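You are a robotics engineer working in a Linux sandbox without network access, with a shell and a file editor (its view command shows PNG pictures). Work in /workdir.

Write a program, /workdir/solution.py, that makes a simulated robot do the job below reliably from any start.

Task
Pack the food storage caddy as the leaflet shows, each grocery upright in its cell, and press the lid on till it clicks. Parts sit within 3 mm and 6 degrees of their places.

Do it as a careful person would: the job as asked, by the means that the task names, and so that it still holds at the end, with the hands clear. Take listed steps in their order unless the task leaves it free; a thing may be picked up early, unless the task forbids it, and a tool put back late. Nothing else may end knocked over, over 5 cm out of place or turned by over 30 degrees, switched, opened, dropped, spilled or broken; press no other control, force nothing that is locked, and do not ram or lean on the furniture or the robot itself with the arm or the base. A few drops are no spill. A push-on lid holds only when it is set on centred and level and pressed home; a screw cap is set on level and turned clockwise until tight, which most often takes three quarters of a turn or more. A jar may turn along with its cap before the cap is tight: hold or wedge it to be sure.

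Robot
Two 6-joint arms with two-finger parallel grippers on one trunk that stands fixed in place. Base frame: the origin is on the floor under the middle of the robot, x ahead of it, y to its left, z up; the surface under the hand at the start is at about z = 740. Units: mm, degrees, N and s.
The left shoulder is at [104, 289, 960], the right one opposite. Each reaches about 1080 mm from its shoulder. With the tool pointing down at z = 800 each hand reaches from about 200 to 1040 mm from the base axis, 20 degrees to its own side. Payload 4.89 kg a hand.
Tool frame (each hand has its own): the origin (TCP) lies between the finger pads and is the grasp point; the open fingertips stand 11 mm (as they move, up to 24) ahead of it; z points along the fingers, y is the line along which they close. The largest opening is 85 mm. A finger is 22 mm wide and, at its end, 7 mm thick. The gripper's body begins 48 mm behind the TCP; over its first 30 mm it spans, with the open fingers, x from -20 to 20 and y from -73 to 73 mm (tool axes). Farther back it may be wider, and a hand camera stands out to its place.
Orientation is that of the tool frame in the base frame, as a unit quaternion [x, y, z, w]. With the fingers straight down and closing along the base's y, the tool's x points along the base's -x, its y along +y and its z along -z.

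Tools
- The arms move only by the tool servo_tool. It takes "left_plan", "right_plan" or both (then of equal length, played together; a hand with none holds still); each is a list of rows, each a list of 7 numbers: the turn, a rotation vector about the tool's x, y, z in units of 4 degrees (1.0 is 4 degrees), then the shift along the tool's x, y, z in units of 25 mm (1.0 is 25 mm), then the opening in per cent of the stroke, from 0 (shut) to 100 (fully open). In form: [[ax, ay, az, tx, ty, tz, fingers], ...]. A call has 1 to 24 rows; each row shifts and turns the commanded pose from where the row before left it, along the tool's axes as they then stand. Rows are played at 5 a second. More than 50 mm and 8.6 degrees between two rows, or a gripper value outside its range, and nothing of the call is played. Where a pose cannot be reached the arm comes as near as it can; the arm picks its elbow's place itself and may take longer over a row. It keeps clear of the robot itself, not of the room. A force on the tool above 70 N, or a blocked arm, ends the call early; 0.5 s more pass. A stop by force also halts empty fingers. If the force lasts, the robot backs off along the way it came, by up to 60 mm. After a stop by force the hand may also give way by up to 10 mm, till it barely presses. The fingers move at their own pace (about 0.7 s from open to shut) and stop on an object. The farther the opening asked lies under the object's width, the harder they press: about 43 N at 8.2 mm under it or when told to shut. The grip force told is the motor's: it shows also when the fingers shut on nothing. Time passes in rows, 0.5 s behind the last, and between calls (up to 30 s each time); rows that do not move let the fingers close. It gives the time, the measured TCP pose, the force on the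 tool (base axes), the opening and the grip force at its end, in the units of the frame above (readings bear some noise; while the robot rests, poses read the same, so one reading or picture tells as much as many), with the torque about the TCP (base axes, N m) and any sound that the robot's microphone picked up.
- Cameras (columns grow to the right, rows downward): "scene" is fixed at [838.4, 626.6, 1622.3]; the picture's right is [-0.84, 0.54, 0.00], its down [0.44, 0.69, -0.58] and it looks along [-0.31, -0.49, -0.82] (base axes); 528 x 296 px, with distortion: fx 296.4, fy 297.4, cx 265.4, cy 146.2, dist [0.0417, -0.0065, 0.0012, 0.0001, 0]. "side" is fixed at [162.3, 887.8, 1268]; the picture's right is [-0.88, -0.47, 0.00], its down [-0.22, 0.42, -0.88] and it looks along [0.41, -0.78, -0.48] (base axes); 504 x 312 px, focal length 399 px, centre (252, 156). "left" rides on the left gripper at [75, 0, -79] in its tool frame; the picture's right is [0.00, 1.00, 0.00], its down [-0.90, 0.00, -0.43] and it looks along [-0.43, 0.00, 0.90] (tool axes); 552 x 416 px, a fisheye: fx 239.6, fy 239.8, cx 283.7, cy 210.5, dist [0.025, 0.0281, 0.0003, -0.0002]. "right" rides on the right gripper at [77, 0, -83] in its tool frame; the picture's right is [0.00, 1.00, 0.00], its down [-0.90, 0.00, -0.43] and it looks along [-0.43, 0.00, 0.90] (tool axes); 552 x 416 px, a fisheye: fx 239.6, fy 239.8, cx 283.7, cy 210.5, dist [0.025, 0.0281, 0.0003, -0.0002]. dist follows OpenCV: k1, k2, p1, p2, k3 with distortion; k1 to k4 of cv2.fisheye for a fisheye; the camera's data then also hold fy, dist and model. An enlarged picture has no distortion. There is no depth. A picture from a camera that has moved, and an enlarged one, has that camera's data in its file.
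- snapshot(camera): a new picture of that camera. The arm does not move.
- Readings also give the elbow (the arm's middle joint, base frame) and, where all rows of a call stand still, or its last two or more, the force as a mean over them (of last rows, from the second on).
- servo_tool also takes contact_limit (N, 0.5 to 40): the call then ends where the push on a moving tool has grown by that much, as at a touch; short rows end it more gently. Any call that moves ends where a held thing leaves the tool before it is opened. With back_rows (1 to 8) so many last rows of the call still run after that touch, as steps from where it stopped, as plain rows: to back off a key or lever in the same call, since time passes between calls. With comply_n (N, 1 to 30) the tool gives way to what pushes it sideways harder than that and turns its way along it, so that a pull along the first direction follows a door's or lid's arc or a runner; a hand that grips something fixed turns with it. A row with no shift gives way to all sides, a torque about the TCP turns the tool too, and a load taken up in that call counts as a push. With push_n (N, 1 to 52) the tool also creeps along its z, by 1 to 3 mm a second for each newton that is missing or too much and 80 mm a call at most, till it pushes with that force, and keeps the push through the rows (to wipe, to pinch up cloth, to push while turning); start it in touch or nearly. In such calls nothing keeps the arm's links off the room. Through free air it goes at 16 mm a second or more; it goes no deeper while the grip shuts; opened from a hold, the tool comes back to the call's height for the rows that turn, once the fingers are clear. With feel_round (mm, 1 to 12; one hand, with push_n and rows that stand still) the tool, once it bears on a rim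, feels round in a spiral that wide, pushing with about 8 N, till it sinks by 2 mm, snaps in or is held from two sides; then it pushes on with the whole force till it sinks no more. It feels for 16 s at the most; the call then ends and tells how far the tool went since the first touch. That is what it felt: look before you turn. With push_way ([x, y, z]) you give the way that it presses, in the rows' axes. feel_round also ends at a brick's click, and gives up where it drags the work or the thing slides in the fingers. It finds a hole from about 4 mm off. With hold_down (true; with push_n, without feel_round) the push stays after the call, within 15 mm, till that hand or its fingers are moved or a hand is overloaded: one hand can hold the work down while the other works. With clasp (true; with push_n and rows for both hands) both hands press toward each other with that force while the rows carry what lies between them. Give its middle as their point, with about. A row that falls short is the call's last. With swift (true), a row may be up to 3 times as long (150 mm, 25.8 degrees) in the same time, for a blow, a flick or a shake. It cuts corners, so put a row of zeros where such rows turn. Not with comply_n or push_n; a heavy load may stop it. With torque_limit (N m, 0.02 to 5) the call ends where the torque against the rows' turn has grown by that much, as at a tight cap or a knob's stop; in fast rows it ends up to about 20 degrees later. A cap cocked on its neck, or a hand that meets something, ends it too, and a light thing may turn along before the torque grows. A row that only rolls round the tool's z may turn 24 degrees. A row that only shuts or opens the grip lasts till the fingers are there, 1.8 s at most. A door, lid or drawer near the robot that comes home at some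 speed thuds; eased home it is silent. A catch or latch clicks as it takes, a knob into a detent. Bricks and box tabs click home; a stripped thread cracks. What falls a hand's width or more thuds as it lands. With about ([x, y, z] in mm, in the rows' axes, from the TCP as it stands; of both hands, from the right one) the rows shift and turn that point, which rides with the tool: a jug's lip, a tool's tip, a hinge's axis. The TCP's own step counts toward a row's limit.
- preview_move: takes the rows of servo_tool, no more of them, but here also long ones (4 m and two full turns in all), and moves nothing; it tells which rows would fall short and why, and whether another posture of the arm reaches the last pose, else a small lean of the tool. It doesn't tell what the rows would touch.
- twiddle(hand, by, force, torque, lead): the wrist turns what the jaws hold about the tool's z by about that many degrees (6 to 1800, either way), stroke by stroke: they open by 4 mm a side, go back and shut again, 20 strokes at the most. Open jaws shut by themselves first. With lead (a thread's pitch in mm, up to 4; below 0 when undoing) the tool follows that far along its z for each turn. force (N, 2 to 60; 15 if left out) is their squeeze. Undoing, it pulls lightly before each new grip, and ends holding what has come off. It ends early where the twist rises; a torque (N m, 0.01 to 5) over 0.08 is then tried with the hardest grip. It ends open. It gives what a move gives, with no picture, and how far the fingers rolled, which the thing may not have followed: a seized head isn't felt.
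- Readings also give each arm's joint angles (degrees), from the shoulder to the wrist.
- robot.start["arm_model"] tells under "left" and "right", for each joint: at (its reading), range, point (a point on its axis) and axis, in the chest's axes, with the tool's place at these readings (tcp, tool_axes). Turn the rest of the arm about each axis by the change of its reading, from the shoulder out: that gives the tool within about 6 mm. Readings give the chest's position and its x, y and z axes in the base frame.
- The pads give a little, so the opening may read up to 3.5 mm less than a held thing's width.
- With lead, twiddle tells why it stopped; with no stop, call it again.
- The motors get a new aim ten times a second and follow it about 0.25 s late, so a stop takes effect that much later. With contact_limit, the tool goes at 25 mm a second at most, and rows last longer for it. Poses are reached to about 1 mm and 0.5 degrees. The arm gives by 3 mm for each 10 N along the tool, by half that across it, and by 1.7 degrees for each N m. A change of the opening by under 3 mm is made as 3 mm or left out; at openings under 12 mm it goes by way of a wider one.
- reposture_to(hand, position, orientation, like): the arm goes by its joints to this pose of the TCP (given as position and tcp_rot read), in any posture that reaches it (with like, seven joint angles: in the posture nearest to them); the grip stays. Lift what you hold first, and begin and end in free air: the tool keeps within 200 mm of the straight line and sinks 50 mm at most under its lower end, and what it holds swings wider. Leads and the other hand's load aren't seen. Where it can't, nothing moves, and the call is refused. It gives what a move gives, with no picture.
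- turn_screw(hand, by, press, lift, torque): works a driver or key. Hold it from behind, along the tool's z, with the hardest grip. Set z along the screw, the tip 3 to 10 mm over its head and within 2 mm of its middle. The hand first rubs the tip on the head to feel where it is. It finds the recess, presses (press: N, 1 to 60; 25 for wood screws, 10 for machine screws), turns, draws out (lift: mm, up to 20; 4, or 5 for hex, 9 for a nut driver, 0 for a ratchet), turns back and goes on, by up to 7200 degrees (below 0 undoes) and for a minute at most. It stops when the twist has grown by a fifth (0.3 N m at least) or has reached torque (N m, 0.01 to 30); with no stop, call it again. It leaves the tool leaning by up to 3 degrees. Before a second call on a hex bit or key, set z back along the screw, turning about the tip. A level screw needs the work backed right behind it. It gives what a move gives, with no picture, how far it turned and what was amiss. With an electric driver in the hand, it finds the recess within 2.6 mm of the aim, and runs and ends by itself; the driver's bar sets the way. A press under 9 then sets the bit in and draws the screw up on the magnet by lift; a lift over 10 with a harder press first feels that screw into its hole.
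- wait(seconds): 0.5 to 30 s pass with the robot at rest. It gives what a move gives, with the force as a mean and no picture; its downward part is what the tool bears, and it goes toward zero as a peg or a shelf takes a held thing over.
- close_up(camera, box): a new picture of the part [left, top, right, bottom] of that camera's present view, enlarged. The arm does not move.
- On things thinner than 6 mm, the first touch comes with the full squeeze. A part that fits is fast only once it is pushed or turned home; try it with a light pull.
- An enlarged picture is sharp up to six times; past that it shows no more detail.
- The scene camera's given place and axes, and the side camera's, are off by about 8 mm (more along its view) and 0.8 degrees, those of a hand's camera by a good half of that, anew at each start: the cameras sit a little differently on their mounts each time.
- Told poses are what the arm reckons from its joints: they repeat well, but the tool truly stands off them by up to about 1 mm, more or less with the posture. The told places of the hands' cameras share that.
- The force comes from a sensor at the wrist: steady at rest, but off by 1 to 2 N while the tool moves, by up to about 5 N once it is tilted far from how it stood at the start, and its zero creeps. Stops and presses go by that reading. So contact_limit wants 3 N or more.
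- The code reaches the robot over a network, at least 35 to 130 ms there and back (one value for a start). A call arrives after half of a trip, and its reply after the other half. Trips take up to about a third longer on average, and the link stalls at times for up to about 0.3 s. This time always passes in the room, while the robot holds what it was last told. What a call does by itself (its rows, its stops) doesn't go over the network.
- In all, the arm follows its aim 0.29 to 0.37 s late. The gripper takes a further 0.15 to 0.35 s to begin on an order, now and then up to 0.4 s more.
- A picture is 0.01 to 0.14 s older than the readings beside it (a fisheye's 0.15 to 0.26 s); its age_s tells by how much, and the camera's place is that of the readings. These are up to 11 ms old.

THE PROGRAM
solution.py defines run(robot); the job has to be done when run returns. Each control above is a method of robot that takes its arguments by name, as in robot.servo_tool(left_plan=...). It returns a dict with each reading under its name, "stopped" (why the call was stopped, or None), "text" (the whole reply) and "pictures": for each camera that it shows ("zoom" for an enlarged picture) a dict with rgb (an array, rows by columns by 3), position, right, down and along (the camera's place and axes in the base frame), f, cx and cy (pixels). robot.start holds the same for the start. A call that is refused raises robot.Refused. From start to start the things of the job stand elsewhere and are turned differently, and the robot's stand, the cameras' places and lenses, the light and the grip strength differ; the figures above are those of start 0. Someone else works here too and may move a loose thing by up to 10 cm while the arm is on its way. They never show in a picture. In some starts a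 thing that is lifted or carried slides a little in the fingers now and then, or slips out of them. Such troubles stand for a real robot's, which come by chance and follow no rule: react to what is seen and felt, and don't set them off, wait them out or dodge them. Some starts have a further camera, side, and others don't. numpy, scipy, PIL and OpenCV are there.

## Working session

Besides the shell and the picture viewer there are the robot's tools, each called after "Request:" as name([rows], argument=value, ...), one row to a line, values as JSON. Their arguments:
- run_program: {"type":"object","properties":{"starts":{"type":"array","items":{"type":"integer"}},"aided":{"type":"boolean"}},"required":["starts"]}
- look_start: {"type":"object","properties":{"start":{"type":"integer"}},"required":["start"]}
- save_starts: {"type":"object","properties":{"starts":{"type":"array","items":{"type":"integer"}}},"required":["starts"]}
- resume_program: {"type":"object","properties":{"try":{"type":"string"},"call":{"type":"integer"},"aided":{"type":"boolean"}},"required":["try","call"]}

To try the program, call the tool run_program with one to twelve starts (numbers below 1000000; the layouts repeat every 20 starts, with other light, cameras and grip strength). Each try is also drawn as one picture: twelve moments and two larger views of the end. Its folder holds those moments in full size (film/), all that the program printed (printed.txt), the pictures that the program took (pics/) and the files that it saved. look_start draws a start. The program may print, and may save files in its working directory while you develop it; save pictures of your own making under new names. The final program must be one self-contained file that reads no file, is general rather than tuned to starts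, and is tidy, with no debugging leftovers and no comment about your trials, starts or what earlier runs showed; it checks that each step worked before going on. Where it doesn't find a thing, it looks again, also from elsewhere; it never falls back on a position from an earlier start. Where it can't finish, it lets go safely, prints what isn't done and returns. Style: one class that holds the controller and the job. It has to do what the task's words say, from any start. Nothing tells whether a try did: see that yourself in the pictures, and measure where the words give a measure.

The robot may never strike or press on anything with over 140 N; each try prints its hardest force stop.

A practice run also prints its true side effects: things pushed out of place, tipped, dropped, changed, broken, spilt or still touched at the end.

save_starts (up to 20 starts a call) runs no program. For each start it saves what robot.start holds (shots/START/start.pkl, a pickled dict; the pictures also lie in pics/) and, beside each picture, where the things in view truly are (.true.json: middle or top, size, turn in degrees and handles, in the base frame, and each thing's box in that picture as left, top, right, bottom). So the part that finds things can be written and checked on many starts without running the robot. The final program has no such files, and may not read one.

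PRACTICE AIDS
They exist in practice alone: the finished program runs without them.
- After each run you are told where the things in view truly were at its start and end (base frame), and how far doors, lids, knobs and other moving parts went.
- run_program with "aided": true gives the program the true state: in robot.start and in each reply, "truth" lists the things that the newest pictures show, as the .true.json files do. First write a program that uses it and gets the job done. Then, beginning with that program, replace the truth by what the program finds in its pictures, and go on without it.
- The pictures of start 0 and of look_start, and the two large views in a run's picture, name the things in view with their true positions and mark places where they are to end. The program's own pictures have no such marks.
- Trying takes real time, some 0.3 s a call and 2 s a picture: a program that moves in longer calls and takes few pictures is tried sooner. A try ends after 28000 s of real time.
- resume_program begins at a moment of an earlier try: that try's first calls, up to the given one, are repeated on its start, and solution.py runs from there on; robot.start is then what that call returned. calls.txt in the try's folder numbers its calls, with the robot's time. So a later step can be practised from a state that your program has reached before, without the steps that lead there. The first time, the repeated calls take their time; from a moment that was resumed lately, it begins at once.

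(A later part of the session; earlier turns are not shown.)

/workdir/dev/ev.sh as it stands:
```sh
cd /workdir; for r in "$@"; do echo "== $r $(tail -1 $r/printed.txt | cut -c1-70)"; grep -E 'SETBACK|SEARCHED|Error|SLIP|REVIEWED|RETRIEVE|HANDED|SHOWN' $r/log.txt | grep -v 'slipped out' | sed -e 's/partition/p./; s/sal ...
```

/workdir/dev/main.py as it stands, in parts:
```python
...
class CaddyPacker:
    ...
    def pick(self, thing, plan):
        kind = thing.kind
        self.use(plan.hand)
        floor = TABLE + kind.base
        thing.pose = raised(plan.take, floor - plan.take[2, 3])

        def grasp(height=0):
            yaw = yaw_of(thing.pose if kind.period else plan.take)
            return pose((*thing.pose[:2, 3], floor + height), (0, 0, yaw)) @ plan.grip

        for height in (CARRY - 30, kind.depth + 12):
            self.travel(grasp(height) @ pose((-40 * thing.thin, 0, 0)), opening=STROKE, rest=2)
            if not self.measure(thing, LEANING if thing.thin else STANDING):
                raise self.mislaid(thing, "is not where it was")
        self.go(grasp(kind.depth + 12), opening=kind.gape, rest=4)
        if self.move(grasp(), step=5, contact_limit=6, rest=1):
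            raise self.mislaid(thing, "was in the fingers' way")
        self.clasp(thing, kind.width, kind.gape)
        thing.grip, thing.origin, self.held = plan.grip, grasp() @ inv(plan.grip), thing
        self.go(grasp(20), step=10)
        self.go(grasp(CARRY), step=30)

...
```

Request:
run_program(starts=[3,12,27,30,31], aided=true)

```text
start 3: the program ran to its end; ended at 1090 s after 659 calls; force stops 0; side effects: none; picture: runs/019_start3/film.png
truly, at the start (base frame, mm): storage caddy middle [671.0, 39.0, 770.0], turned -17.0 degrees; long partition middle [796.0, 286.0, 780.0], turned -101.0 degrees; short partition middle [761.0, 293.0, 780.0], turned -101.0 degrees; short partition middle [727.0, 300.0, 780.0], turned -101.0 degrees; tomato paste can middle [621.0, -115.0, 783.0], turned -7.0 degrees; tomato paste can middle [681.0, -315.0, 783.0], turned -29.0 degrees; saltine stack middle [788.0, -327.0, 783.0], turned 165.0 degrees; saltine stack middle [516.0, -177.0, 783.0], turned -167.0 degrees; salsa jar middle [724.0, -133.0, 780.0], turned -73.0 degrees; salsa jar middle [497.0, 18.0, 780.0], turned 49.0 degrees; caddy lid middle [523.0, 304.0, 777.0], turned -31.0 degrees; partition block middle [759.0, 293.0, 748.0], turned -101.0 degrees; medium sauce bottle middle [605.0, 493.0, 799.0], turned -115.0 degrees; hot sauce bottle middle [687.0, 493.0, 799.0], turned -105.0 degrees; sardine tin middle [562.0, -385.0, 750.0], turned -2.0 degrees; mild sauce bottle middle [769.0, 493.0, 799.0], turned -80.0 degrees
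truly, at the end (base frame, mm): storage caddy middle [670.0, 39.0, 770.0], turned -17.0 degrees; long partition middle [670.0, 39.0, 779.0], turned 163.0 degrees; short partition middle [702.0, 29.0, 779.0], turned 72.0 degrees; short partition middle [638.0, 50.0, 779.0], turned -107.0 degrees; tomato paste can middle [617.0, 90.0, 787.0], turned 176.0 degrees; tomato paste can middle [596.0, 26.0, 787.0], turned 0.0 degrees; saltine stack middle [681.0, 71.0, 787.0], turned -108.0 degrees; saltine stack middle [660.0, 8.0, 787.0], turned -18.0 degrees; salsa jar middle [744.0, 50.0, 784.0], turned -45.0 degrees; salsa jar middle [725.0, -13.0, 784.0], turned -6.0 degrees; caddy lid middle [670.0, 39.0, 828.0], turned -17.0 degrees; price ticket middle [532.0, 575.0, 770.0], turned -90.0 degrees; price ticket middle [532.0, 497.0, 770.0], turned -90.0 degrees; mild sauce bottle middle [605.0, 575.0, 799.0], turned -55.0 degrees; price ticket middle [532.0, 653.0, 770.0], turned -90.0 degrees; medium sauce bottle middle [605.0, 493.0, 799.0], turned -115.0 degrees
truly, parts that move: yellow mailer left outer wall turns from 90 (shut) to 0 (open) degrees: 0 at the start, 0 to 0 on the way, 0 at the end; yellow mailer left wall top turns from 90 (shut) to 0 (open) degrees: 0 at the start, 0 to 0 on the way, 0 at the end; yellow mailer left back ear turns from 90 (shut) to 0 (open) degrees: 0 at the start, 0 to 0 on the way, 0 at the end; yellow mailer left inner wall turns from 90 (shut) to 0 (open) degrees: 0 at the start, 0 to 0 on the way, 0 at the end; yellow mailer left front ear turns from 90 (shut) to 0 (open) degrees: -0 at the start, -0 to -0 on the way, -0 at the end; yellow mailer left lid wing turns from 90 (shut) to 0 (open) degrees: 0 at the start, 0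 to 0 on the way, 0 at the end
Setback: the long partition slipped out of the fingers.
Looking for the long partition.
Setback: the short partition slipped out of the fingers.
Looking for the short partition.
Setback: the short partition slipped out of the fingers.
Looking for the short partition.
Setback: the saltine stack slipped out of the fingers.
Looking for the saltine stack.
Setback: the saltine stack does not sit in its place.
Setback: the can slipped out of the fingers.
Looking for the can.
Setback: the jar slipped out of the fingers.
Looking for the jar.
The caddy is packed and its lid has clicked.

start 12: the program ran to its end; ended at 1585 s after 913 calls; force stops 0; side effects: store salsa was dropped, not set down; store salsa was dropped, not set down; store paste was dropped, not set down; picture: runs/019_start12/film.png
truly, at the start (base frame, mm): storage caddy middle [740.0, 21.0, 770.0], turned -178.0 degrees; long partition middle [797.0, 220.0, 780.0], turned -100.0 degrees; short partition middle [763.0, 226.0, 780.0], turned -100.0 degrees; short partition middle [728.0, 232.0, 780.0], turned -100.0 degrees; tomato paste can middle [566.0, -217.0, 783.0], turned 74.0 degrees; tomato paste can middle [771.0, -160.0, 783.0], turned 2.0 degrees; saltine stack middle [664.0, -137.0, 783.0], turned 157.0 degrees; saltine stack middle [795.0, -305.0, 783.0], turned 13.0 degrees; salsa jar middle [561.0, 46.0, 780.0], turned 121.0 degrees; salsa jar middle [692.0, -276.0, 780.0], turned -16.0 degrees; caddy lid middle [531.0, 251.0, 777.0], turned -116.0 degrees; sardine tin middle [612.0, -385.0, 750.0], turned -2.0 degrees; partition block middle [761.0, 226.0, 748.0], turned -100.0 degrees; medium sauce bottle middle [655.0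, 493.0, 799.0], turned -115.0 degrees; price ticket middle [582.0, 497.0, 770.0], turned -90.0 degrees; hot sauce bottle middle [737.0, 493.0, 799.0], turned -105.0 degrees
truly, at the end (base frame, mm): storage caddy middle [740.0, 21.0, 770.0], turned -177.0 degrees; long partition middle [741.0, 21.0, 779.0], turned -177.0 degrees; short partition middle [707.0, 19.0, 779.0], turned 93.0 degrees; short partition middle [774.0, 23.0, 779.0], turned 93.0 degrees; tomato paste can middle [806.0, 58.0, 787.0], turned 128.0 degrees; tomato paste can middle [809.0, -9.0, 787.0], turned 29.0 degrees; saltine stack middle [738.0, 54.0, 787.0], turned -177.0 degrees; saltine stack middle [741.0, -12.0, 787.0], turned -87.0 degrees; salsa jar middle [671.0, 51.0, 784.0], turned 66.0 degrees; salsa jar middle [676.0, -16.0, 784.0], turned -64.0 degrees; caddy lid middle [740.0, 21.0, 828.0], turned -177.0 degrees; price ticket middle [582.0, 575.0, 770.0], turned -90.0 degrees; price ticket middle [582.0, 497.0, 770.0], turned -90.0 degrees; yellow mailer left outer wall middle [464.0, -555.0, 741.0], turned to 0.0 degrees (shut 90.0, open 0.0); yellow mailer left wall top middle [464.0, -520.0, 741.0], turned to 0.0 degrees (shut 90.0, open 0.0); price ticket middle [582.0, 653.0, 770.0], turned -90.0 degrees
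truly, parts that move: yellow mailer left outer wall turns from 90 (shut) to 0 (open) degrees: 0 at the start, 0 to 0 on the way, 0 at the end; yellow mailer left wall top turns from 90 (shut) to 0 (open) degrees: 0 at the start, 0 to 0 on the way, 0 at the end; yellow mailer left inner wall turns from 90 (shut) to 0 (open) degrees: 0 at the start, 0 to 0 on the way, 0 at the end; yellow mailer left front ear turns from 90 (shut) to 0 (open) degrees: -0 at the start, -0 to -0 on the way, -0 at the end; yellow mailer left back ear turns from 90 (shut) to 0 (open) degrees: 0 at the start, 0 to 0 on the way, 0 at the end; yellow mailer left lid wing turns from 90 (shut) to 0 (open) degrees: 0 at the start, 0 to 0 on the way, 0 at the end
Setback: the long partition slipped out of the fingers.
Looking for the long partition.
Setback: the short partition slipped out of the fingers.
Looking for the short partition.
Setback: the short partition does not sit well in the fingers.
Setback: the short partition does not sit well in the fingers.
Looking for the short partition.
Setback: the short partition was in the fingers' way.
Looking for the short partition.
Setback: the saltine stack slipped out of the fingers.
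Looking for the saltine stack.
Setback: the saltine stack does not sit in its place.
Setback: the saltine stack is not where it was.
Looking for the saltine stack.
Setback: the can slipped out of the fingers.
Looking for the can.
Setback: the can slipped out of the fingers.
Looking for the can.
Setback: the can slipped out of the fingers.
Looking for the can.
Setback: the jar slipped out of the fingers.
Looking for the jar.
Setback: the jar slipped out of the fingers.
Looking for the jar.
The caddy is packed and its lid has clicked.

start 27: the program ran to its end; ended at 1056 s after 632 calls; force stops 0; side effects: none; picture: runs/019_start27/film.png
truly, at the start (base frame, mm): storage caddy middle [401.0, -64.0, 770.0], turned -94.0 degrees; long partition middle [728.0, 180.0, 780.0], turned -72.0 degrees; short partition middle [695.0, 169.0, 780.0], turned -72.0 degrees; short partition middle [661.0, 159.0, 780.0], turned -72.0 degrees; tomato paste can middle [696.0, -389.0, 783.0], turned -154.0 degrees; tomato paste can middle [482.0, -363.0, 783.0], turned -73.0 degrees; saltine stack middle [420.0, -249.0, 783.0], turned -7.0 degrees; saltine stack middle [615.0, -127.0, 783.0], turned -108.0 degrees; salsa jar middle [727.0, -133.0, 780.0], turned -165.0 degrees; salsa jar middle [617.0, -24.0, 780.0], turned 50.0 degrees; caddy lid middle [436.0, 209.0, 777.0], turned -98.0 degrees; sardine tin middle [512.0, -485.0, 750.0], turned -2.0 degrees; medium sauce bottle middle [555.0, 393.0, 799.0], turned -115.0 degrees; partition block middle [693.0, 169.0, 748.0], turned -72.0 degrees; hot sauce bottle middle [637.0, 393.0, 799.0], turned -105.0 degrees; price ticket middle [482.0, 397.0, 770.0], turned -90.0 degrees
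truly, at the end (base frame, mm): storage caddy middle [402.0, -65.0, 770.0], turned -94.0 degrees; long partition middle [403.0, -65.0, 779.0], turned 86.0 degrees; short partition middle [405.0, -32.0, 779.0], turned -4.0 degrees; short partition middle [400.0, -99.0, 779.0], turned 176.0 degrees; tomato paste can middle [443.0, -2.0, 787.0], turned 101.0 degrees; tomato paste can middle [376.0, 3.0, 787.0], turned -122.0 degrees; saltine stack middle [437.0, -68.0, 787.0], turned -5.0 degrees; saltine stack middle [368.0, -64.0, 787.0], turned 175.0 degrees; salsa jar middle [364.0, -130.0, 784.0], turned -124.0 degrees; salsa jar middle [430.0, -134.0, 784.0], turned 0.0 degrees; caddy lid middle [402.0, -65.0, 828.0], turned -94.0 degrees; hot sauce bottle middle [555.0, 557.0, 799.0], turned -45.0 degrees; mild sauce bottle middle [555.0, 475.0, 799.0], turned -55.0 degrees; price ticket middle [482.0, 475.0, 770.0], turned -90.0 degrees; mild sauce bottle middle [637.0, 557.0, 799.0], turned -140.0 degrees; ticket block middle [482.0, 475.0, 749.0], turned -90.0 degrees
truly, parts that move: yellow mailer left inner wall turns from 90 (shut) to 0 (open) degrees: 0 at the start, 0 to 0 on the way, 0 at the end; yellow mailer left back ear turns from 90 (shut) to 0 (open) degrees: 0 at the start, 0 to 0 on the way, 0 at the end; yellow mailer left wall top turns from 90 (shut) to 0 (open) degrees: 0 at the start, 0 to 0 on the way, 0 at the end; yellow mailer left outer wall turns from 90 (shut) to 0 (open) degrees: 0 at the start, 0 to 0 on the way, 0 at the end; yellow mailer left lid wing turns from 90 (shut) to 0 (open) degrees: 0 at the start, 0 to 0 on the way, 0 at the end
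Setback: the long partition slipped out of the fingers.
Looking for the long partition.
Setback: the short partition was in the fingers' way.
Looking for the short partition.
Setback: the short partition slipped out of the fingers.
Looking for the short partition.
Setback: the saltine stack slipped out of the fingers.
Looking for the saltine stack.
Setback: the can slipped out of the fingers.
Looking for the can.
Setback: the left hand did not get through (out of reach).
The caddy is packed and its lid has clicked.

start 30: the program ran to its end; ended at 1304 s after 819 calls; force stops 0; side effects: none; picture: runs/019_start30/film.png
truly, at the start (base frame, mm): storage caddy middle [742.0, 109.0, 770.0], turned -9.0 degrees; long partition middle [899.0, 333.0, 780.0], turned -93.0 degrees; short partition middle [864.0, 335.0, 780.0], turned -93.0 degrees; short partition middle [829.0, 337.0, 780.0], turned -93.0 degrees; tomato paste can middle [607.0, -37.0, 783.0], turned -102.0 degrees; tomato paste can middle [836.0, -254.0, 783.0], turned 106.0 degrees; saltine stack middle [499.0, -132.0, 783.0], turned -43.0 degrees; saltine stack middle [645.0, -227.0, 783.0], turned -78.0 degrees; salsa jar middle [814.0, -27.0, 780.0], turned -43.0 degrees; salsa jar middle [741.0, -149.0, 780.0], turned 157.0 degrees; caddy lid middle [595.0, 348.0, 777.0], turned 62.0 degrees; sardine tin middle [662.0, -335.0, 750.0], turned -2.0 degrees; price ticket middle [632.0, 547.0, 770.0], turned -90.0 degrees; medium sauce bottle middle [705.0, 543.0, 799.0], turned -115.0 degrees; yellow mailer left inner wall middle [514.0, -436.0, 741.0], turned to 0.0 degrees (shut 90.0, open 0.0); hot sauce bottle middle [787.0, 543.0, 799.0], turned -105.0 degrees
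truly, at the end (base frame, mm): storage caddy middle [742.0, 110.0, 770.0], turned -9.0 degrees; long partition middle [742.0, 111.0, 779.0], turned 171.0 degrees; short partition middle [775.0, 106.0, 779.0], turned 81.0 degrees; short partition middle [709.0, 116.0, 779.0], turned -99.0 degrees; tomato paste can middle [672.0, 89.0, 787.0], turned -56.0 degrees; tomato paste can middle [683.0, 153.0, 787.0], turned 51.0 degrees; saltine stack middle [731.0, 86.0, 787.0], turned 81.0 degrees; saltine stack middle [748.0, 145.0, 787.0], turned -9.0 degrees; salsa jar middle [814.0, 134.0, 784.0], turned 58.0 degrees; salsa jar middle [803.0, 66.0, 784.0], turned 118.0 degrees; caddy lid middle [595.0, 348.0, 777.0], turned 62.0 degrees; partition block middle [867.0, 335.0, 748.0], turned -94.0 degrees; leaflet middle [1047.0, 93.0, 873.0], turned -91.0 degrees; yellow mailer left front ear middle [422.0, -513.0, 741.0], turned to -0.0 degrees (shut 90.0, open 0.0); yellow mailer left outer wall middle [514.0, -505.0, 741.0], turned to 0.0 degrees (shut 90.0, open 0.0); yellow mailer front wall middle [421.0, -640.0, 741.0], turned to 0.0 degrees (shut 90.0, open 0.0)
truly, parts that move: yellow mailer left inner wall turns from 90 (shut) to 0 (open) degrees: 0 at the start, 0 to 0 on the way, 0 at the end; yellow mailer left front ear turns from 90 (shut) to 0 (open) degrees: -0 at the start, -0 to -0 on the way, -0 at the end; yellow mailer left outer wall turns from 90 (shut) to 0 (open) degrees: 0 at the start, 0 to 0 on the way, 0 at the end; yellow mailer front wall turns from 90 (shut) to 0 (open) degrees: 0 at the start, 0 to 0 on the way, 0 at the end; yellow mailer left wall top turns from 90 (shut) to 0 (open) degrees: 0 at the start, 0 to 0 on the way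, 0 at the end; yellow mailer left back ear turns from 90 (shut) to 0 (open) degrees: 0 at the start, 0 to 0 on the way, 0 at the end; yellow mailer left lid wing turns from 90 (shut) to 0 (open) degrees: 0 at the start, 0 to 0 on the way, 0 at the end
Setback: the long partition slipped out of the fingers.
Looking for the long partition.
Setback: the short partition slipped out of the fingers.
Looking for the short partition.
Setback: the short partition was in the fingers' way.
Looking for the short partition.
Setback: the short partition does not go down.
Looking for the short partition.
Setback: the can slipped out of the fingers.
Looking for the can.
Setback: the can slipped out of the fingers.
Looking for the can.
Setback: the jar slipped out of the fingers.
Looking for the jar.
Setback: the saltine stack does not sit in its place.
Setback: the saltine stack could not be got at.
Looking for the saltine stack.
Setback: the saltine stack could not be got at.
Looking for the saltine stack.
Setback: the saltine stack could not be got at.
Looking for the saltine stack.
Setback: the saltine stack could not be got at.
Looking for the saltine stack.
Setback: the saltine stack could not be got at.
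Looking for the saltine stack.
Setback: the saltine stack could not be got at.

                           ^^^^^^^^^^^^^^^^^^^^^^^^^^^^^^^^^^^^^^^
TimeoutError: too many searches

start 31: the program ran to its end; ended at 994 s after 618 calls; force stops 0; side effects: none; picture: runs/019_start31/film.png
truly, at the start (base frame, mm): storage caddy middle [536.0, -179.0, 770.0], turned 82.0 degrees; long partition middle [843.0, 113.0, 780.0], turned -86.0 degrees; short partition middle [808.0, 110.0, 780.0], turned -86.0 degrees; short partition middle [773.0, 108.0, 780.0], turned -86.0 degrees; tomato paste can middle [737.0, -65.0, 783.0], turned 47.0 degrees; tomato paste can middle [746.0, -314.0, 783.0], turned 14.0 degrees; saltine stack middle [744.0, -441.0, 783.0], turned 48.0 degrees; saltine stack middle [746.0, -204.0, 783.0], turned 172.0 degrees; salsa jar middle [582.0, -343.0, 780.0], turned -112.0 degrees; salsa jar middle [836.0, -453.0, 780.0], turned 7.0 degrees; caddy lid middle [528.0, 116.0, 777.0], turned -143.0 degrees; sardine tin middle [612.0, -535.0, 750.0], turned -2.0 degrees; medium sauce bottle middle [655.0, 343.0, 799.0], turned -115.0 degrees; price ticket middle [582.0, 347.0, 770.0], turned -90.0 degrees; yellow mailer left inner wall middle [464.0, -636.0, 741.0], turned to 0.0 degrees (shut 90.0, open 0.0); yellow mailer left lid wing middle [650.0, -724.0, 741.0], turned to 0.0 degrees (shut 90.0, open 0.0)
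truly, at the end (base frame, mm): storage caddy middle [538.0, -177.0, 770.0], turned 82.0 degrees; long partition middle [538.0, -177.0, 779.0], turned 82.0 degrees; short partition middle [543.0, -144.0, 779.0], turned -8.0 degrees; short partition middle [533.0, -210.0, 779.0], turned -8.0 degrees; tomato paste can middle [497.0, -239.0, 787.0], turned 84.0 degrees; tomato paste can middle [563.0, -248.0, 787.0], turned -39.0 degrees; saltine stack middle [505.0, -172.0, 787.0], turned 82.0 degrees; saltine stack middle [571.0, -181.0, 787.0], turned 173.0 degrees; salsa jar middle [515.0, -108.0, 784.0], turned -71.0 degrees; salsa jar middle [580.0, -115.0, 784.0], turned -27.0 degrees; caddy lid middle [538.0, -177.0, 828.0], turned -98.0 degrees; price ticket middle [582.0, 503.0, 770.0], turned -90.0 degrees; yellow mailer left inner wall middle [464.0, -636.0, 741.0], turned to 0.0 degrees (shut 90.0, open 0.0); hot sauce bottle middle [655.0, 507.0, 799.0], turned -45.0 degrees; yellow mailer left wall top middle [464.0, -670.0, 741.0], turned to 0.0 degrees (shut 90.0, open 0.0); price ticket middle [582.0, 425.0, 770.0], turned -90.0 degrees
truly, parts that move: yellow mailer left inner wall turns from 90 (shut) to 0 (open) degrees: 0 at the start, 0 to 0 on the way, 0 at the end; yellow mailer left lid wing turns from 90 (shut) to 0 (open) degrees: 0 at the start, 0 to 0 on the way, 0 at the end; yellow mailer left wall top turns from 90 (shut) to 0 (open) degrees: 0 at the start, 0 to 0 on the way, 0 at the end; yellow mailer left outer wall turns from 90 (shut) to 0 (open) degrees: 0 at the start, 0 to 0 on the way, 0 at the end; yellow mailer left front ear turns from 90 (shut) to 0 (open) degrees: -0 at the start, -0 to -0 on the way, -0 at the end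; yellow mailer left back ear turns from 90 (shut) to 0 (open) degrees: 0 at the start, 0 to 0 on the way, 0 at the end; yellow mailer tuck flap turns from 90 (shut) to 0 (open) degrees: -0 at the start, -0 to -0 on the way, -0 at the end
Setback: the long partition slipped out of the fingers.
Looking for the long partition.
Setback: the short partition slipped out of the fingers.
Looking for the short partition.
Setback: the saltine stack is not where it was.
Looking for the saltine stack.
Setback: the jar slipped out of the fingers.
Looking for the jar.
Setback: the jar slipped out of the fingers.
Looking for the jar.
Setback: the lid slipped out of the fingers.
Looking for the lid.
The caddy is packed and its lid has clicked.
```

```bash
cd /workdir && sh dev/ev.sh runs/019_start12 runs/019_start27 runs/019_start30 | grep -v SLIP | cut -c1-135; for r in 3 12 27 31; do grep -A200 -m1 'REVIEW$' runs/019_start$r/log.txt | grep RESULT | awk '{$1="";$2="";print}' | cut -d']' -f1 | tr -d '\n' | sed 's/saltine stack/s/g; s/  */ /g'; echo; done
```

```text
== runs/019_start12 The caddy is packed and its lid has clicked.
[92] SEARCHED long p. fallen [796. 150. 765.] tilt 77 err [-2. -1. 1.] true tilt 77
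[92] RETRIEVE long p. cost 11.7 left tilt 28 roll 128 grip [ 0. -24. 59.] [-0. 0.97 0.26] gape 44.0 skew 0 tight 0.6
[110] HANDED [ 481. -0. 1011.] tilt 51 err [-1. -1. 1.] true tilt 51
[173] SEARCHED short p. fallen [744. 224. 786.] tilt 30 err [-2. -2. 1.] true tilt 30
[173] RETRIEVE short p. cost 5.1 left tilt 10 roll 80 grip [-44. 0. 59.] [ 0. 0. -1.] gape 13 skew 20 tight 0.5
[186] SHOWN change [-7. 1.2 -6. ] [ 0.5 6.8 -0.1] sup 0.76 [ 477. 2. 1040.] tilt 7 err [-0. -1. 1.] true tilt 7
[188] SETBACK the short p. does not sit well in the fingers
[192] SHOWN change [-0. 0.3 0. ] [-0.3 -0. -0.2] sup 0.77 [ 480. 2. 1046.] tilt 1 err [-0. -2. 1.] true tilt 1
[194] SETBACK the short p. does not sit well in the fingers
[206] REVIEWED
[235] SEARCHED short p. fallen [442. -82. 775.] tilt 0 err [-1. -0. -0.] true tilt 0
[235] RETRIEVE short p. cost -0.2 left tilt 0 roll 40 grip [ 0. 0. 79.] [ 0. 0. -1.] gape 23 skew 0 tight 0.0
[246] SHOWN change [-1.1 1.3 1.3] [ 0.6 0.4 -0.1] sup 0.75 [ 479. 1. 1045.] tilt 1 err [-0. -1. 0.] true tilt 0
[273] SETBACK the short p. was in the fingers' way
[302] SEARCHED short p. fallen [763. 230. 778.] tilt 3 err [-3. 1. 2.] true tilt 8
[302] RETRIEVE short p. cost 0.0 left tilt 3 roll 81 grip [-0. 0. 79.] [ 0. -0. -1.] gape 23 skew 0 tight 0.0
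[313] SHOWN change [0.2 2.1 1.6] [ 0.6 -2.3 -0.2] sup 0.74 [ 479. 2. 1046.] tilt 3 err [ 1. -2. 1.] true tilt 2
[381] SEARCHED salt fallen [ 705. -141. 764.] tilt 90 err [ 1. -0. -0.] true tilt 90
[381] RETRIEVE salt cost 1.8 left tilt 0 roll 6 grip [ 9. -0. 20.] [-1. -0. -0.] gape 68.5 skew 0 tight 0.0
[401] HANDED [ 480. -0. 1007.] tilt 40 err [1. 1. 3.] true tilt 45
[421] SETBACK the salt does not sit in its place
[422] RETRIEVE salt cost 2.1 left tilt 0 roll 21 grip [ 0. 0. 93.] [ 0. -0. -1.] gape 68.5 skew 0 tight 0.9
[457] SETBACK the salt is not where it was
[494] SEARCHED salt standing [ 888. -340. 783.] tilt 1 err [ 0. 1. -0.] true tilt 0
[596] SEARCHED can fallen [820. -85. 766.] tilt 89 err [-1. -0. -0.] true tilt 90
[596] RETRIEVE can cost 5.1 right tilt 19 roll 21 grip [ 8. -0. 20.] [-1. 0. -0.] gape 72 skew 0 tight 1.1
[632] SEARCHED can fallen [802. -85. 766.] tilt 90 err [-1. -0. -0.] true tilt 90
[632] RETRIEVE can cost 6.6 right tilt 22 roll 17 grip [ 8. 0. 20.] [-1. 0. -0.] gape 62 skew 0 tight 1.9
[667] SEARCHED can fallen [785. -83. 767.] tilt 88 err [-2. 0. -1.] true tilt 90
[667] RETRIEVE can cost 12.9 right tilt 25 roll 7 grip [ 8. 0. 20.] [-1. -0. -0.] gape 62 skew 0 tight 7.9
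[685] HANDED [ 480. 1. 1010.] tilt 45 err [-0. -1. -1.] true tilt 46
[744] SEARCHED jar standing [610. 50. 780.] tilt 0 err [-1. -0. -0.] true tilt 0
[814] SEARCHED jar fallen [ 715. -278. 766.] tilt 90 err [ 2. 1. -0.] true tilt 90
[814] RETRIEVE jar cost 1.3 right tilt 0 roll 115 grip [ 9. 0. 20.] [-1. 0. -0.] gape 69 skew 0 tight 0.0
[833] HANDED [ 480. 2. 1009.] tilt 45 err [-0. -1. 0.] true tilt 45
[883] REVIEWED
== runs/019_start27 The caddy is packed and its lid has clicked.
[92] SEARCHED long p. fallen [598. 110. 742.] tilt 90 err [ 1. 1. -1.] true tilt 90
[92] RETRIEVE long p. cost 10.6 right tilt 0 roll -19 grip [ 0. -22. 65.] [-0. 1. -0.01] gape 44.0 skew 0 tight 1.5
[113] HANDED [ 482. -0. 1010.] tilt 45 err [-1. 1. 0.] true tilt 44
[171] SETBACK the short p. was in the fingers' way
[200] SEARCHED short p. fallen [664. 159. 779.] tilt 1 err [-1. -0. 1.] true tilt 8
[200] RETRIEVE short p. cost -0.9 left tilt 1 roll -60 grip [-0. 0. 79.] [ 0. 0. -1.] gape 23 skew 0 tight 0.0
[237] SEARCHED short p. fallen [576. 115. 742.] tilt 90 err [ 0. 1. -1.] true tilt 90
[237] RETRIEVE short p. cost 10.6 right tilt 0 roll 18 grip [ -0. -22. 65.] [0. 1. 0.] gape 44.0 skew 0 tight 2.2
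[260] HANDED [ 480. 1. 1006.] tilt 45 err [1. 1. 1.] true tilt 45
[332] SEARCHED salt fallen [ 600. -196. 765.] tilt 90 err [-0. 1. -1.] true tilt 90
[332] RETRIEVE salt cost 1.0 right tilt 0 roll 106 grip [ 9. -0. 20.] [-1. -0. -0.] gape 68.5 skew 0 tight 0.0
[352] HANDED [ 479. -0. 1007.] tilt 43 err [-0. -1. -0.] true tilt 45
[471] SEARCHED can fallen [588. -84. 767.] tilt 89 err [-1. 1. -1.] true tilt 90
[471] RETRIEVE can cost 3.5 left tilt 21 roll -139 grip [ 8. 0. 20.] [-1. 0. -0.] gape 72 skew 0 tight 0.0
[475] SETBACK the left hand did not get through (out of reach)
[475] RETRIEVE can cost 3.6 left tilt 17 roll -144 grip [ 8. -0. 18.] [-0.97 0. 0.26] gape 72 skew 0 tight 0.0
[499] HANDED [ 480. -1. 1008.] tilt 52 err [-0. 1. -0.] true tilt 53
[603] REVIEWED
== runs/019_start30 
[64] SEARCHED long p. standing [897. 334. 780.] tilt 0 err [-2. -1. 0.] true tilt 5
[77] SHOWN change [-0.3 1.2 -4.8] [ 0.7 0. -0.2] sup 0.80 [ 480. 0. 1041.] tilt 1 err [-0. -0. 0.] true tilt 0
[134] SEARCHED short p. standing [862. 335. 780.] tilt 0 err [ 3. -0. 0.] true tilt 8
[140] SETBACK the short p. was in the fingers' way
[169] SEARCHED short p. fallen [868. 335. 776.] tilt 1 err [-3. -0. 4.] true tilt 8
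[169] RETRIEVE short p. cost -0.3 left tilt 1 roll 83 grip [ 0. 0. 79.] [ 0. 0. -1.] gape 23 skew 0 tight 0.0
[181] SHOWN change [-0.2 0.9 4.2] [ 0.7 -0.7 -0.2] sup 0.77 [ 480. 2. 1051.] tilt 1 err [ 0. -1. 1.] true tilt 1
[194] SETBACK the short p. does not go down
[204] REVIEWED
[232] SEARCHED short p. fallen [503. 84. 742.] tilt 90 err [-0. 0. -1.] true tilt 90
[232] RETRIEVE short p. cost 11.3 right tilt 0 roll -125 grip [ 0. -22. 65.] [-0. 1. 0.] gape 44.0 skew 0 tight 2.2
[253] HANDED [ 478. 1. 1010.] tilt 45 err [ 1. 1. -1.] true tilt 45
[373] SEARCHED can standing [611. -43. 783.] tilt 0 err [ 0. 1. -0.] true tilt 0
[443] SEARCHED can standing [ 815. -187. 783.] tilt 0 err [ 0. 1. -0.] true tilt 0
[517] SEARCHED jar standing [744. -50. 780.] tilt 0 err [-0. 1. -0.] true tilt 0
[606] SETBACK the salt does not sit in its place
[607] RETRIEVE salt cost 10.5 left tilt 0 roll 8 grip [ 0. 0. 83.] [ 0. -0. -1.] gape 58.5 skew 0 tight 10.3
[611] SETBACK the salt could not be got at
[648] SEARCHED salt fallen [734. 88. 788.] tilt 9 err [-3. -2. -1.] true tilt 0
[648] RETRIEVE salt cost 17.5 left tilt 12 roll -85 grip [-5. 0. 82.] [ 0.26 0. -0.97] gape 58.5 skew 0 tight 16.2
[652] SETBACK the salt could not be got at
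[689] SEARCHED salt fallen [733. 87. 787.] tilt 7 err [-2. -1. -0.] true tilt 0
[689] RETRIEVE salt cost 17.9 left tilt 7 roll 11 grip [-0. 0. 83.] [ 0. 0. -1.] gape 58.5 skew 0 tight 11.2
[693] SETBACK the salt could not be got at
[730] SEARCHED salt fallen [734. 86. 787.] tilt 7 err [-3. -0. 0.] true tilt 0
[730] RETRIEVE salt cost 19.5 left tilt 19 roll 105 grip [-5. 0. 92.] [ 0.26 -0. -0.97] gape 58.5 skew 0 tight 16.2
[735] SETBACK the salt could not be got at
[772] SEARCHED salt fallen [735. 85. 786.] tilt 8 err [-4. 1. 1.] true tilt 0
[772] RETRIEVE salt cost 22.2 left tilt 8 roll 9 grip [ 0. 0. 83.] [ 0. 0. -1.] gape 58.5 skew 0 tight 9.4
[776] SETBACK the salt could not be got at
[813] SEARCHED salt fallen [734. 86. 786.] tilt 7 err [-3. 0. 1.] true tilt 0
[813] RETRIEVE salt cost 22.7 left tilt 14 roll 96 grip [ 5. 0. 82.] [-0.26 -0. -0.97] gape 58.5 skew 0 tight 15.3
[818] SETBACK the salt could not be got at
 if s.nsearch > s.most: raise TimeoutError('too many searches')
TimeoutError: too many searches
 jar [-0.51 -0.36 0.23 jar [-0.35 0.84 0.32 can [0.11 0.47 0.16 can [-0.89 -0.4 0.4 s [ 0.39 -0.76 0.08 s [0.5 0.28 0.4 
 long partition [-0.54 -0.04 -0.6 short partition [ 0.15 0.13 -0.2 short partition [ 0.5 0.67 -0.15
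 jar [-1. 0.07 0.66 jar [1.05 0.84 0.22 can [-1.06 1.33 -2.63 can [1.36 0.25 0.24 s [ 1.56 -0.47 0.27 s [-0.73 -0.85 -0.2 
 jar [-1.76 0.16 0.29 jar [-0.49 0.25 0.1 can [ 0.05 -0.71 0.42 can [-0.02 -0.36 -2.28 s [-0.28 -1.07 -0.06 s [ 0.18 -0.53 -0.08
```

```bash
cd /workdir && f(){ awk -v a=$2 -v b=$3 '{n=substr($1,2)+0} n>=a&&n<=b' runs/$1/log.txt | grep -v TEXT | sed 's/  */ /g; s/STOP stopped in row/STOP/; s/(left hand): the force.*//; s/contact_limit/cl/' | cut -c1-175; }; f 019_start12 599 603; echo; f 019_start27 166 170; echo; f 019_start30 135 139;echo; f 019_start30 182 194; grep -h "FIT.*HELD" runs/019_start12/log.txt | sed -n 3,5p | cut -c1-150
```

```text
[599] mv r [801.6 -99.8 779.9] yaw 28.9 {'cl': 5} e [ 0.2 -0.2 0.7] [-0.3 -0.2 -0. ] F [0.2, 1.4, 0.5] w 72.5 0.0 t 1045.6 
[600] mv r [800.7 -98. 774.2] yaw 28.9 {'cl': 4} e [0. 0.7 0.5] [-0.3 -0.2 -0. ] F [-0.2, 1.2, 0.3] w 72.5 0.0 t 1047.4 
[601] mv r [800.7 -98. 774.2] yaw 28.9 {'opening': 43} e [0.1 0.6 0.5] [-0.2 -0.1 -0. ] F [-0.5, 1.1, 0.6] w 51.6 31.1 t 1049.9 
[601] SLIP can
[603] LOST [ 803.36 -103.29 791.25] [ 803.1 -103.4 791.3] None 48.8 None
[603] SETBACK the can slipped out of the fingers

[166] mv l [677.4 115. 918.7] yaw -72.0 {'opening': 85.3} e [ 0.8 -0.2 1.4] [ 0.1 0.2 -0.2] F [1.3, -0.6, -0.4] w 85.3 0.0 t 287.3 
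[167] FIT 20 short partition sup 0.97 d [-6.4 -4.5 -0.1] [-7.1 -0. -0. ] at [658.8 157.7 744.9] true-est(tool) [-0.1 0.1 -0.4] yaw 0.0 tilt 8
[168] mv l [671.1 119.7 850.7] yaw -72.0 {'opening': 85.3} e [-0.1 0.2 1.1] [ 0.1 0.2 -0.3] F [0.8, 0.3, 0.0] w 85.3 0.1 t 289.0 
[169] FIT 21 short partition sup 0.95 d [-0.1 -0. 0.1] [-7.2 -0. -0. ] at [658.7 157.8 745. ] true-est(tool) [-0.2 0.1 -0.2] yaw 0.0 tilt 8
[170] mv l [658.7 157.8 850.7] yaw -72.0 {'opening': 20} e [-0.1 -0.7 0.8] [ 0.1 0.1 -0.3] F [0.7, -0.2, -1.0] w 19.6 0.0 t 290.9 

[135] mv l [864.1 375. 918.7] yaw 86.7 {'opening': 85.3} e [-0. -0. -0.6] [-0. -0.2 -0.1] F [0.2, 0.1, 0.0] w 85.0 0.1 t 214.4 
[136] FIT 26 short partition sup 0.98 d [ 0.1 0.9 -0.1] [7.4 0. 0.1] at [860.8 335.2 744.9] true-est(tool) [-0. 0.3 -0.4] yaw 0.3 tilt 8
[137] mv l [863.1 375.2 850.7] yaw 86.7 {'opening': 85.3} e [-0.5 0.7 -0.6] [-0. -0.2 -0. ] F [0.0, 0.5, 0.2] w 85.0 0.0 t 216.1 
[138] FIT 27 short partition sup 0.96 d [-0.3 -0. 0.1] [ 7.3 -0. -0. ] at [860.8 335. 745. ] true-est(tool) [-0.3 0.3 -0.3] yaw 0.3 tilt 8
[139] mv l [860.8 335. 850.7] yaw 86.7 {'opening': 20} e [-0.2 -0.1 -0.5] [ 0.1 -0.4 -0.2] F [0.0, 0.2, -0.1] w 20.3 0.0 t 217.9 

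[182] mv l [775.7 105.8 939.5] yaw 81.4 e [-1.6 0.3 -0.4] [-0. 0.3 0.3] F [0.2, -0.2, 0.1] w 2.8 38.0 t 300.3 
[183] FIT 31 short partition HELD sup 0.93 d [-0.9 -0. -0. ] [ 0. -0. 0.] at [775.6 105.3 865.4] true-est(tool) [-0.8 -0.3 6.4] yaw 0.0 tilt 1
[184] FIT 32 caddy sup 0.97 d [0.1 0.3 0.2] [0.1 0. 0. ] at [742.5 110. 740.3] true-est(tool) [ 0.9 -0.6 0.4] yaw -0.3 tilt 0
[185] mv l [776. 107. 896.5] yaw 81.4 e [-1.1 0.4 -0.9] [-0. 0.3 -0.1] F [0.1, -0.3, 0.1] w 2.8 37.3 t 302.4 
[186] FIT 33 short partition HELD sup 0.96 d [-1.7 0. -0. ] [-0. -0. 0.] at [775.1 104.3 822.9] true-est(tool) [-2.8 -0.4 5.9] yaw -0.4 tilt 1
[187] FIT 34 caddy sup 0.92 d [ 0. -0. 0.2] [ 0.1 -0. -0. ] at [742.6 110. 740.5] true-est(tool) [ 0.9 -0.6 0.5] yaw -0.2 tilt 0
[187] FIT 35 caddy sup 0.92 d [ 0. -0. 0.2] [ 0.1 -0. -0. ] at [742.6 110. 740.5] true-est(tool) [ 0.9 -0.6 0.5] yaw -0.2 tilt 0
[188] mv l [776.3 108.6 896.5] yaw 81.4 e [-0.4 0.3 -0.6] [-0. 0.3 -0.2] F [0.0, 0.3, 0.1] w 2.8 37.7 t 304.8 
[189] mv l [776.3 108.6 880.5] yaw 81.4 {'cl': 5} e [-1.1 0.2 -0.7] [-0.2 0.3 -0.2] F [-0.1, -0.1, 0.7] w 2.8 37.1 t 306.3 
[190] mv l [776.3 108.6 880.5] yaw 81.4 e [-1. 0.2 -1. ] [-0. 0.3 -0.2] F [0.1, -0.2, 0.6] w 2.8 37.8 t 307.3 
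[191] mv l [776.3 107.9 879.8] yaw 81.2 e [-1.3 0.4 -0.7] [ 0.1 -0. 0.2] F [-0.1, -0.2, -0.3] w 2.8 37.3 t 308.4 
[192] mv l [776.4 107.5 879.8] yaw 81.5 e [-1.1 0.6 -0.7] [-0.1 0.3 -0.1] F [0.2, -0.2, -0.2] w 2.8 37.8 t 309.4 
[193] mv l [776.6 107.4 879.8] yaw 81.3 e [-0.9 0.7 -0.7] [-0. -0.1 0.2] F [-0.2, 0.3, -0.1] w 2.8 37.6 t 310.5 
[194] mv l [776.3 108.6 821.5] yaw 81.4 {'cl': 5} e [ 1. -0.3 -57.9] [ 0. -0.3 0.3] F [0.1, -0.4, 1.3] w 2.8 37.9 t 311.6 STOP 3 
[194] short 60.89148347739933
[194] SETBACK the short partition does not go down
[186]  FIT 15 short partition HELD sup 0.76 d [-7.   0.8 -5.8] [0.2 6.9 0. ] at [ 472.6    1.9 1005.3] true-est(tool) [-0.  -0.2 -1.3] yaw -0.2 tilt 7
[186]  FIT 16 short partition HELD sup 0.77 d [ 0.   0.3 -0.2] [ 0.2 -0.1 -0. ] at [ 472.6    2.2 1005.1] true-est(tool) [-0.  -0.2 -1.6] yaw -0.1 til
[186]  FIT 17 short partition HELD sup 0.76 d [ 0.   0.1 -0.1] [ 0.1 -0.  -0. ] at [ 472.7    2.3 1005. ] true-est(tool) [-0.  -0.2 -1.7] yaw -0.1 til
```

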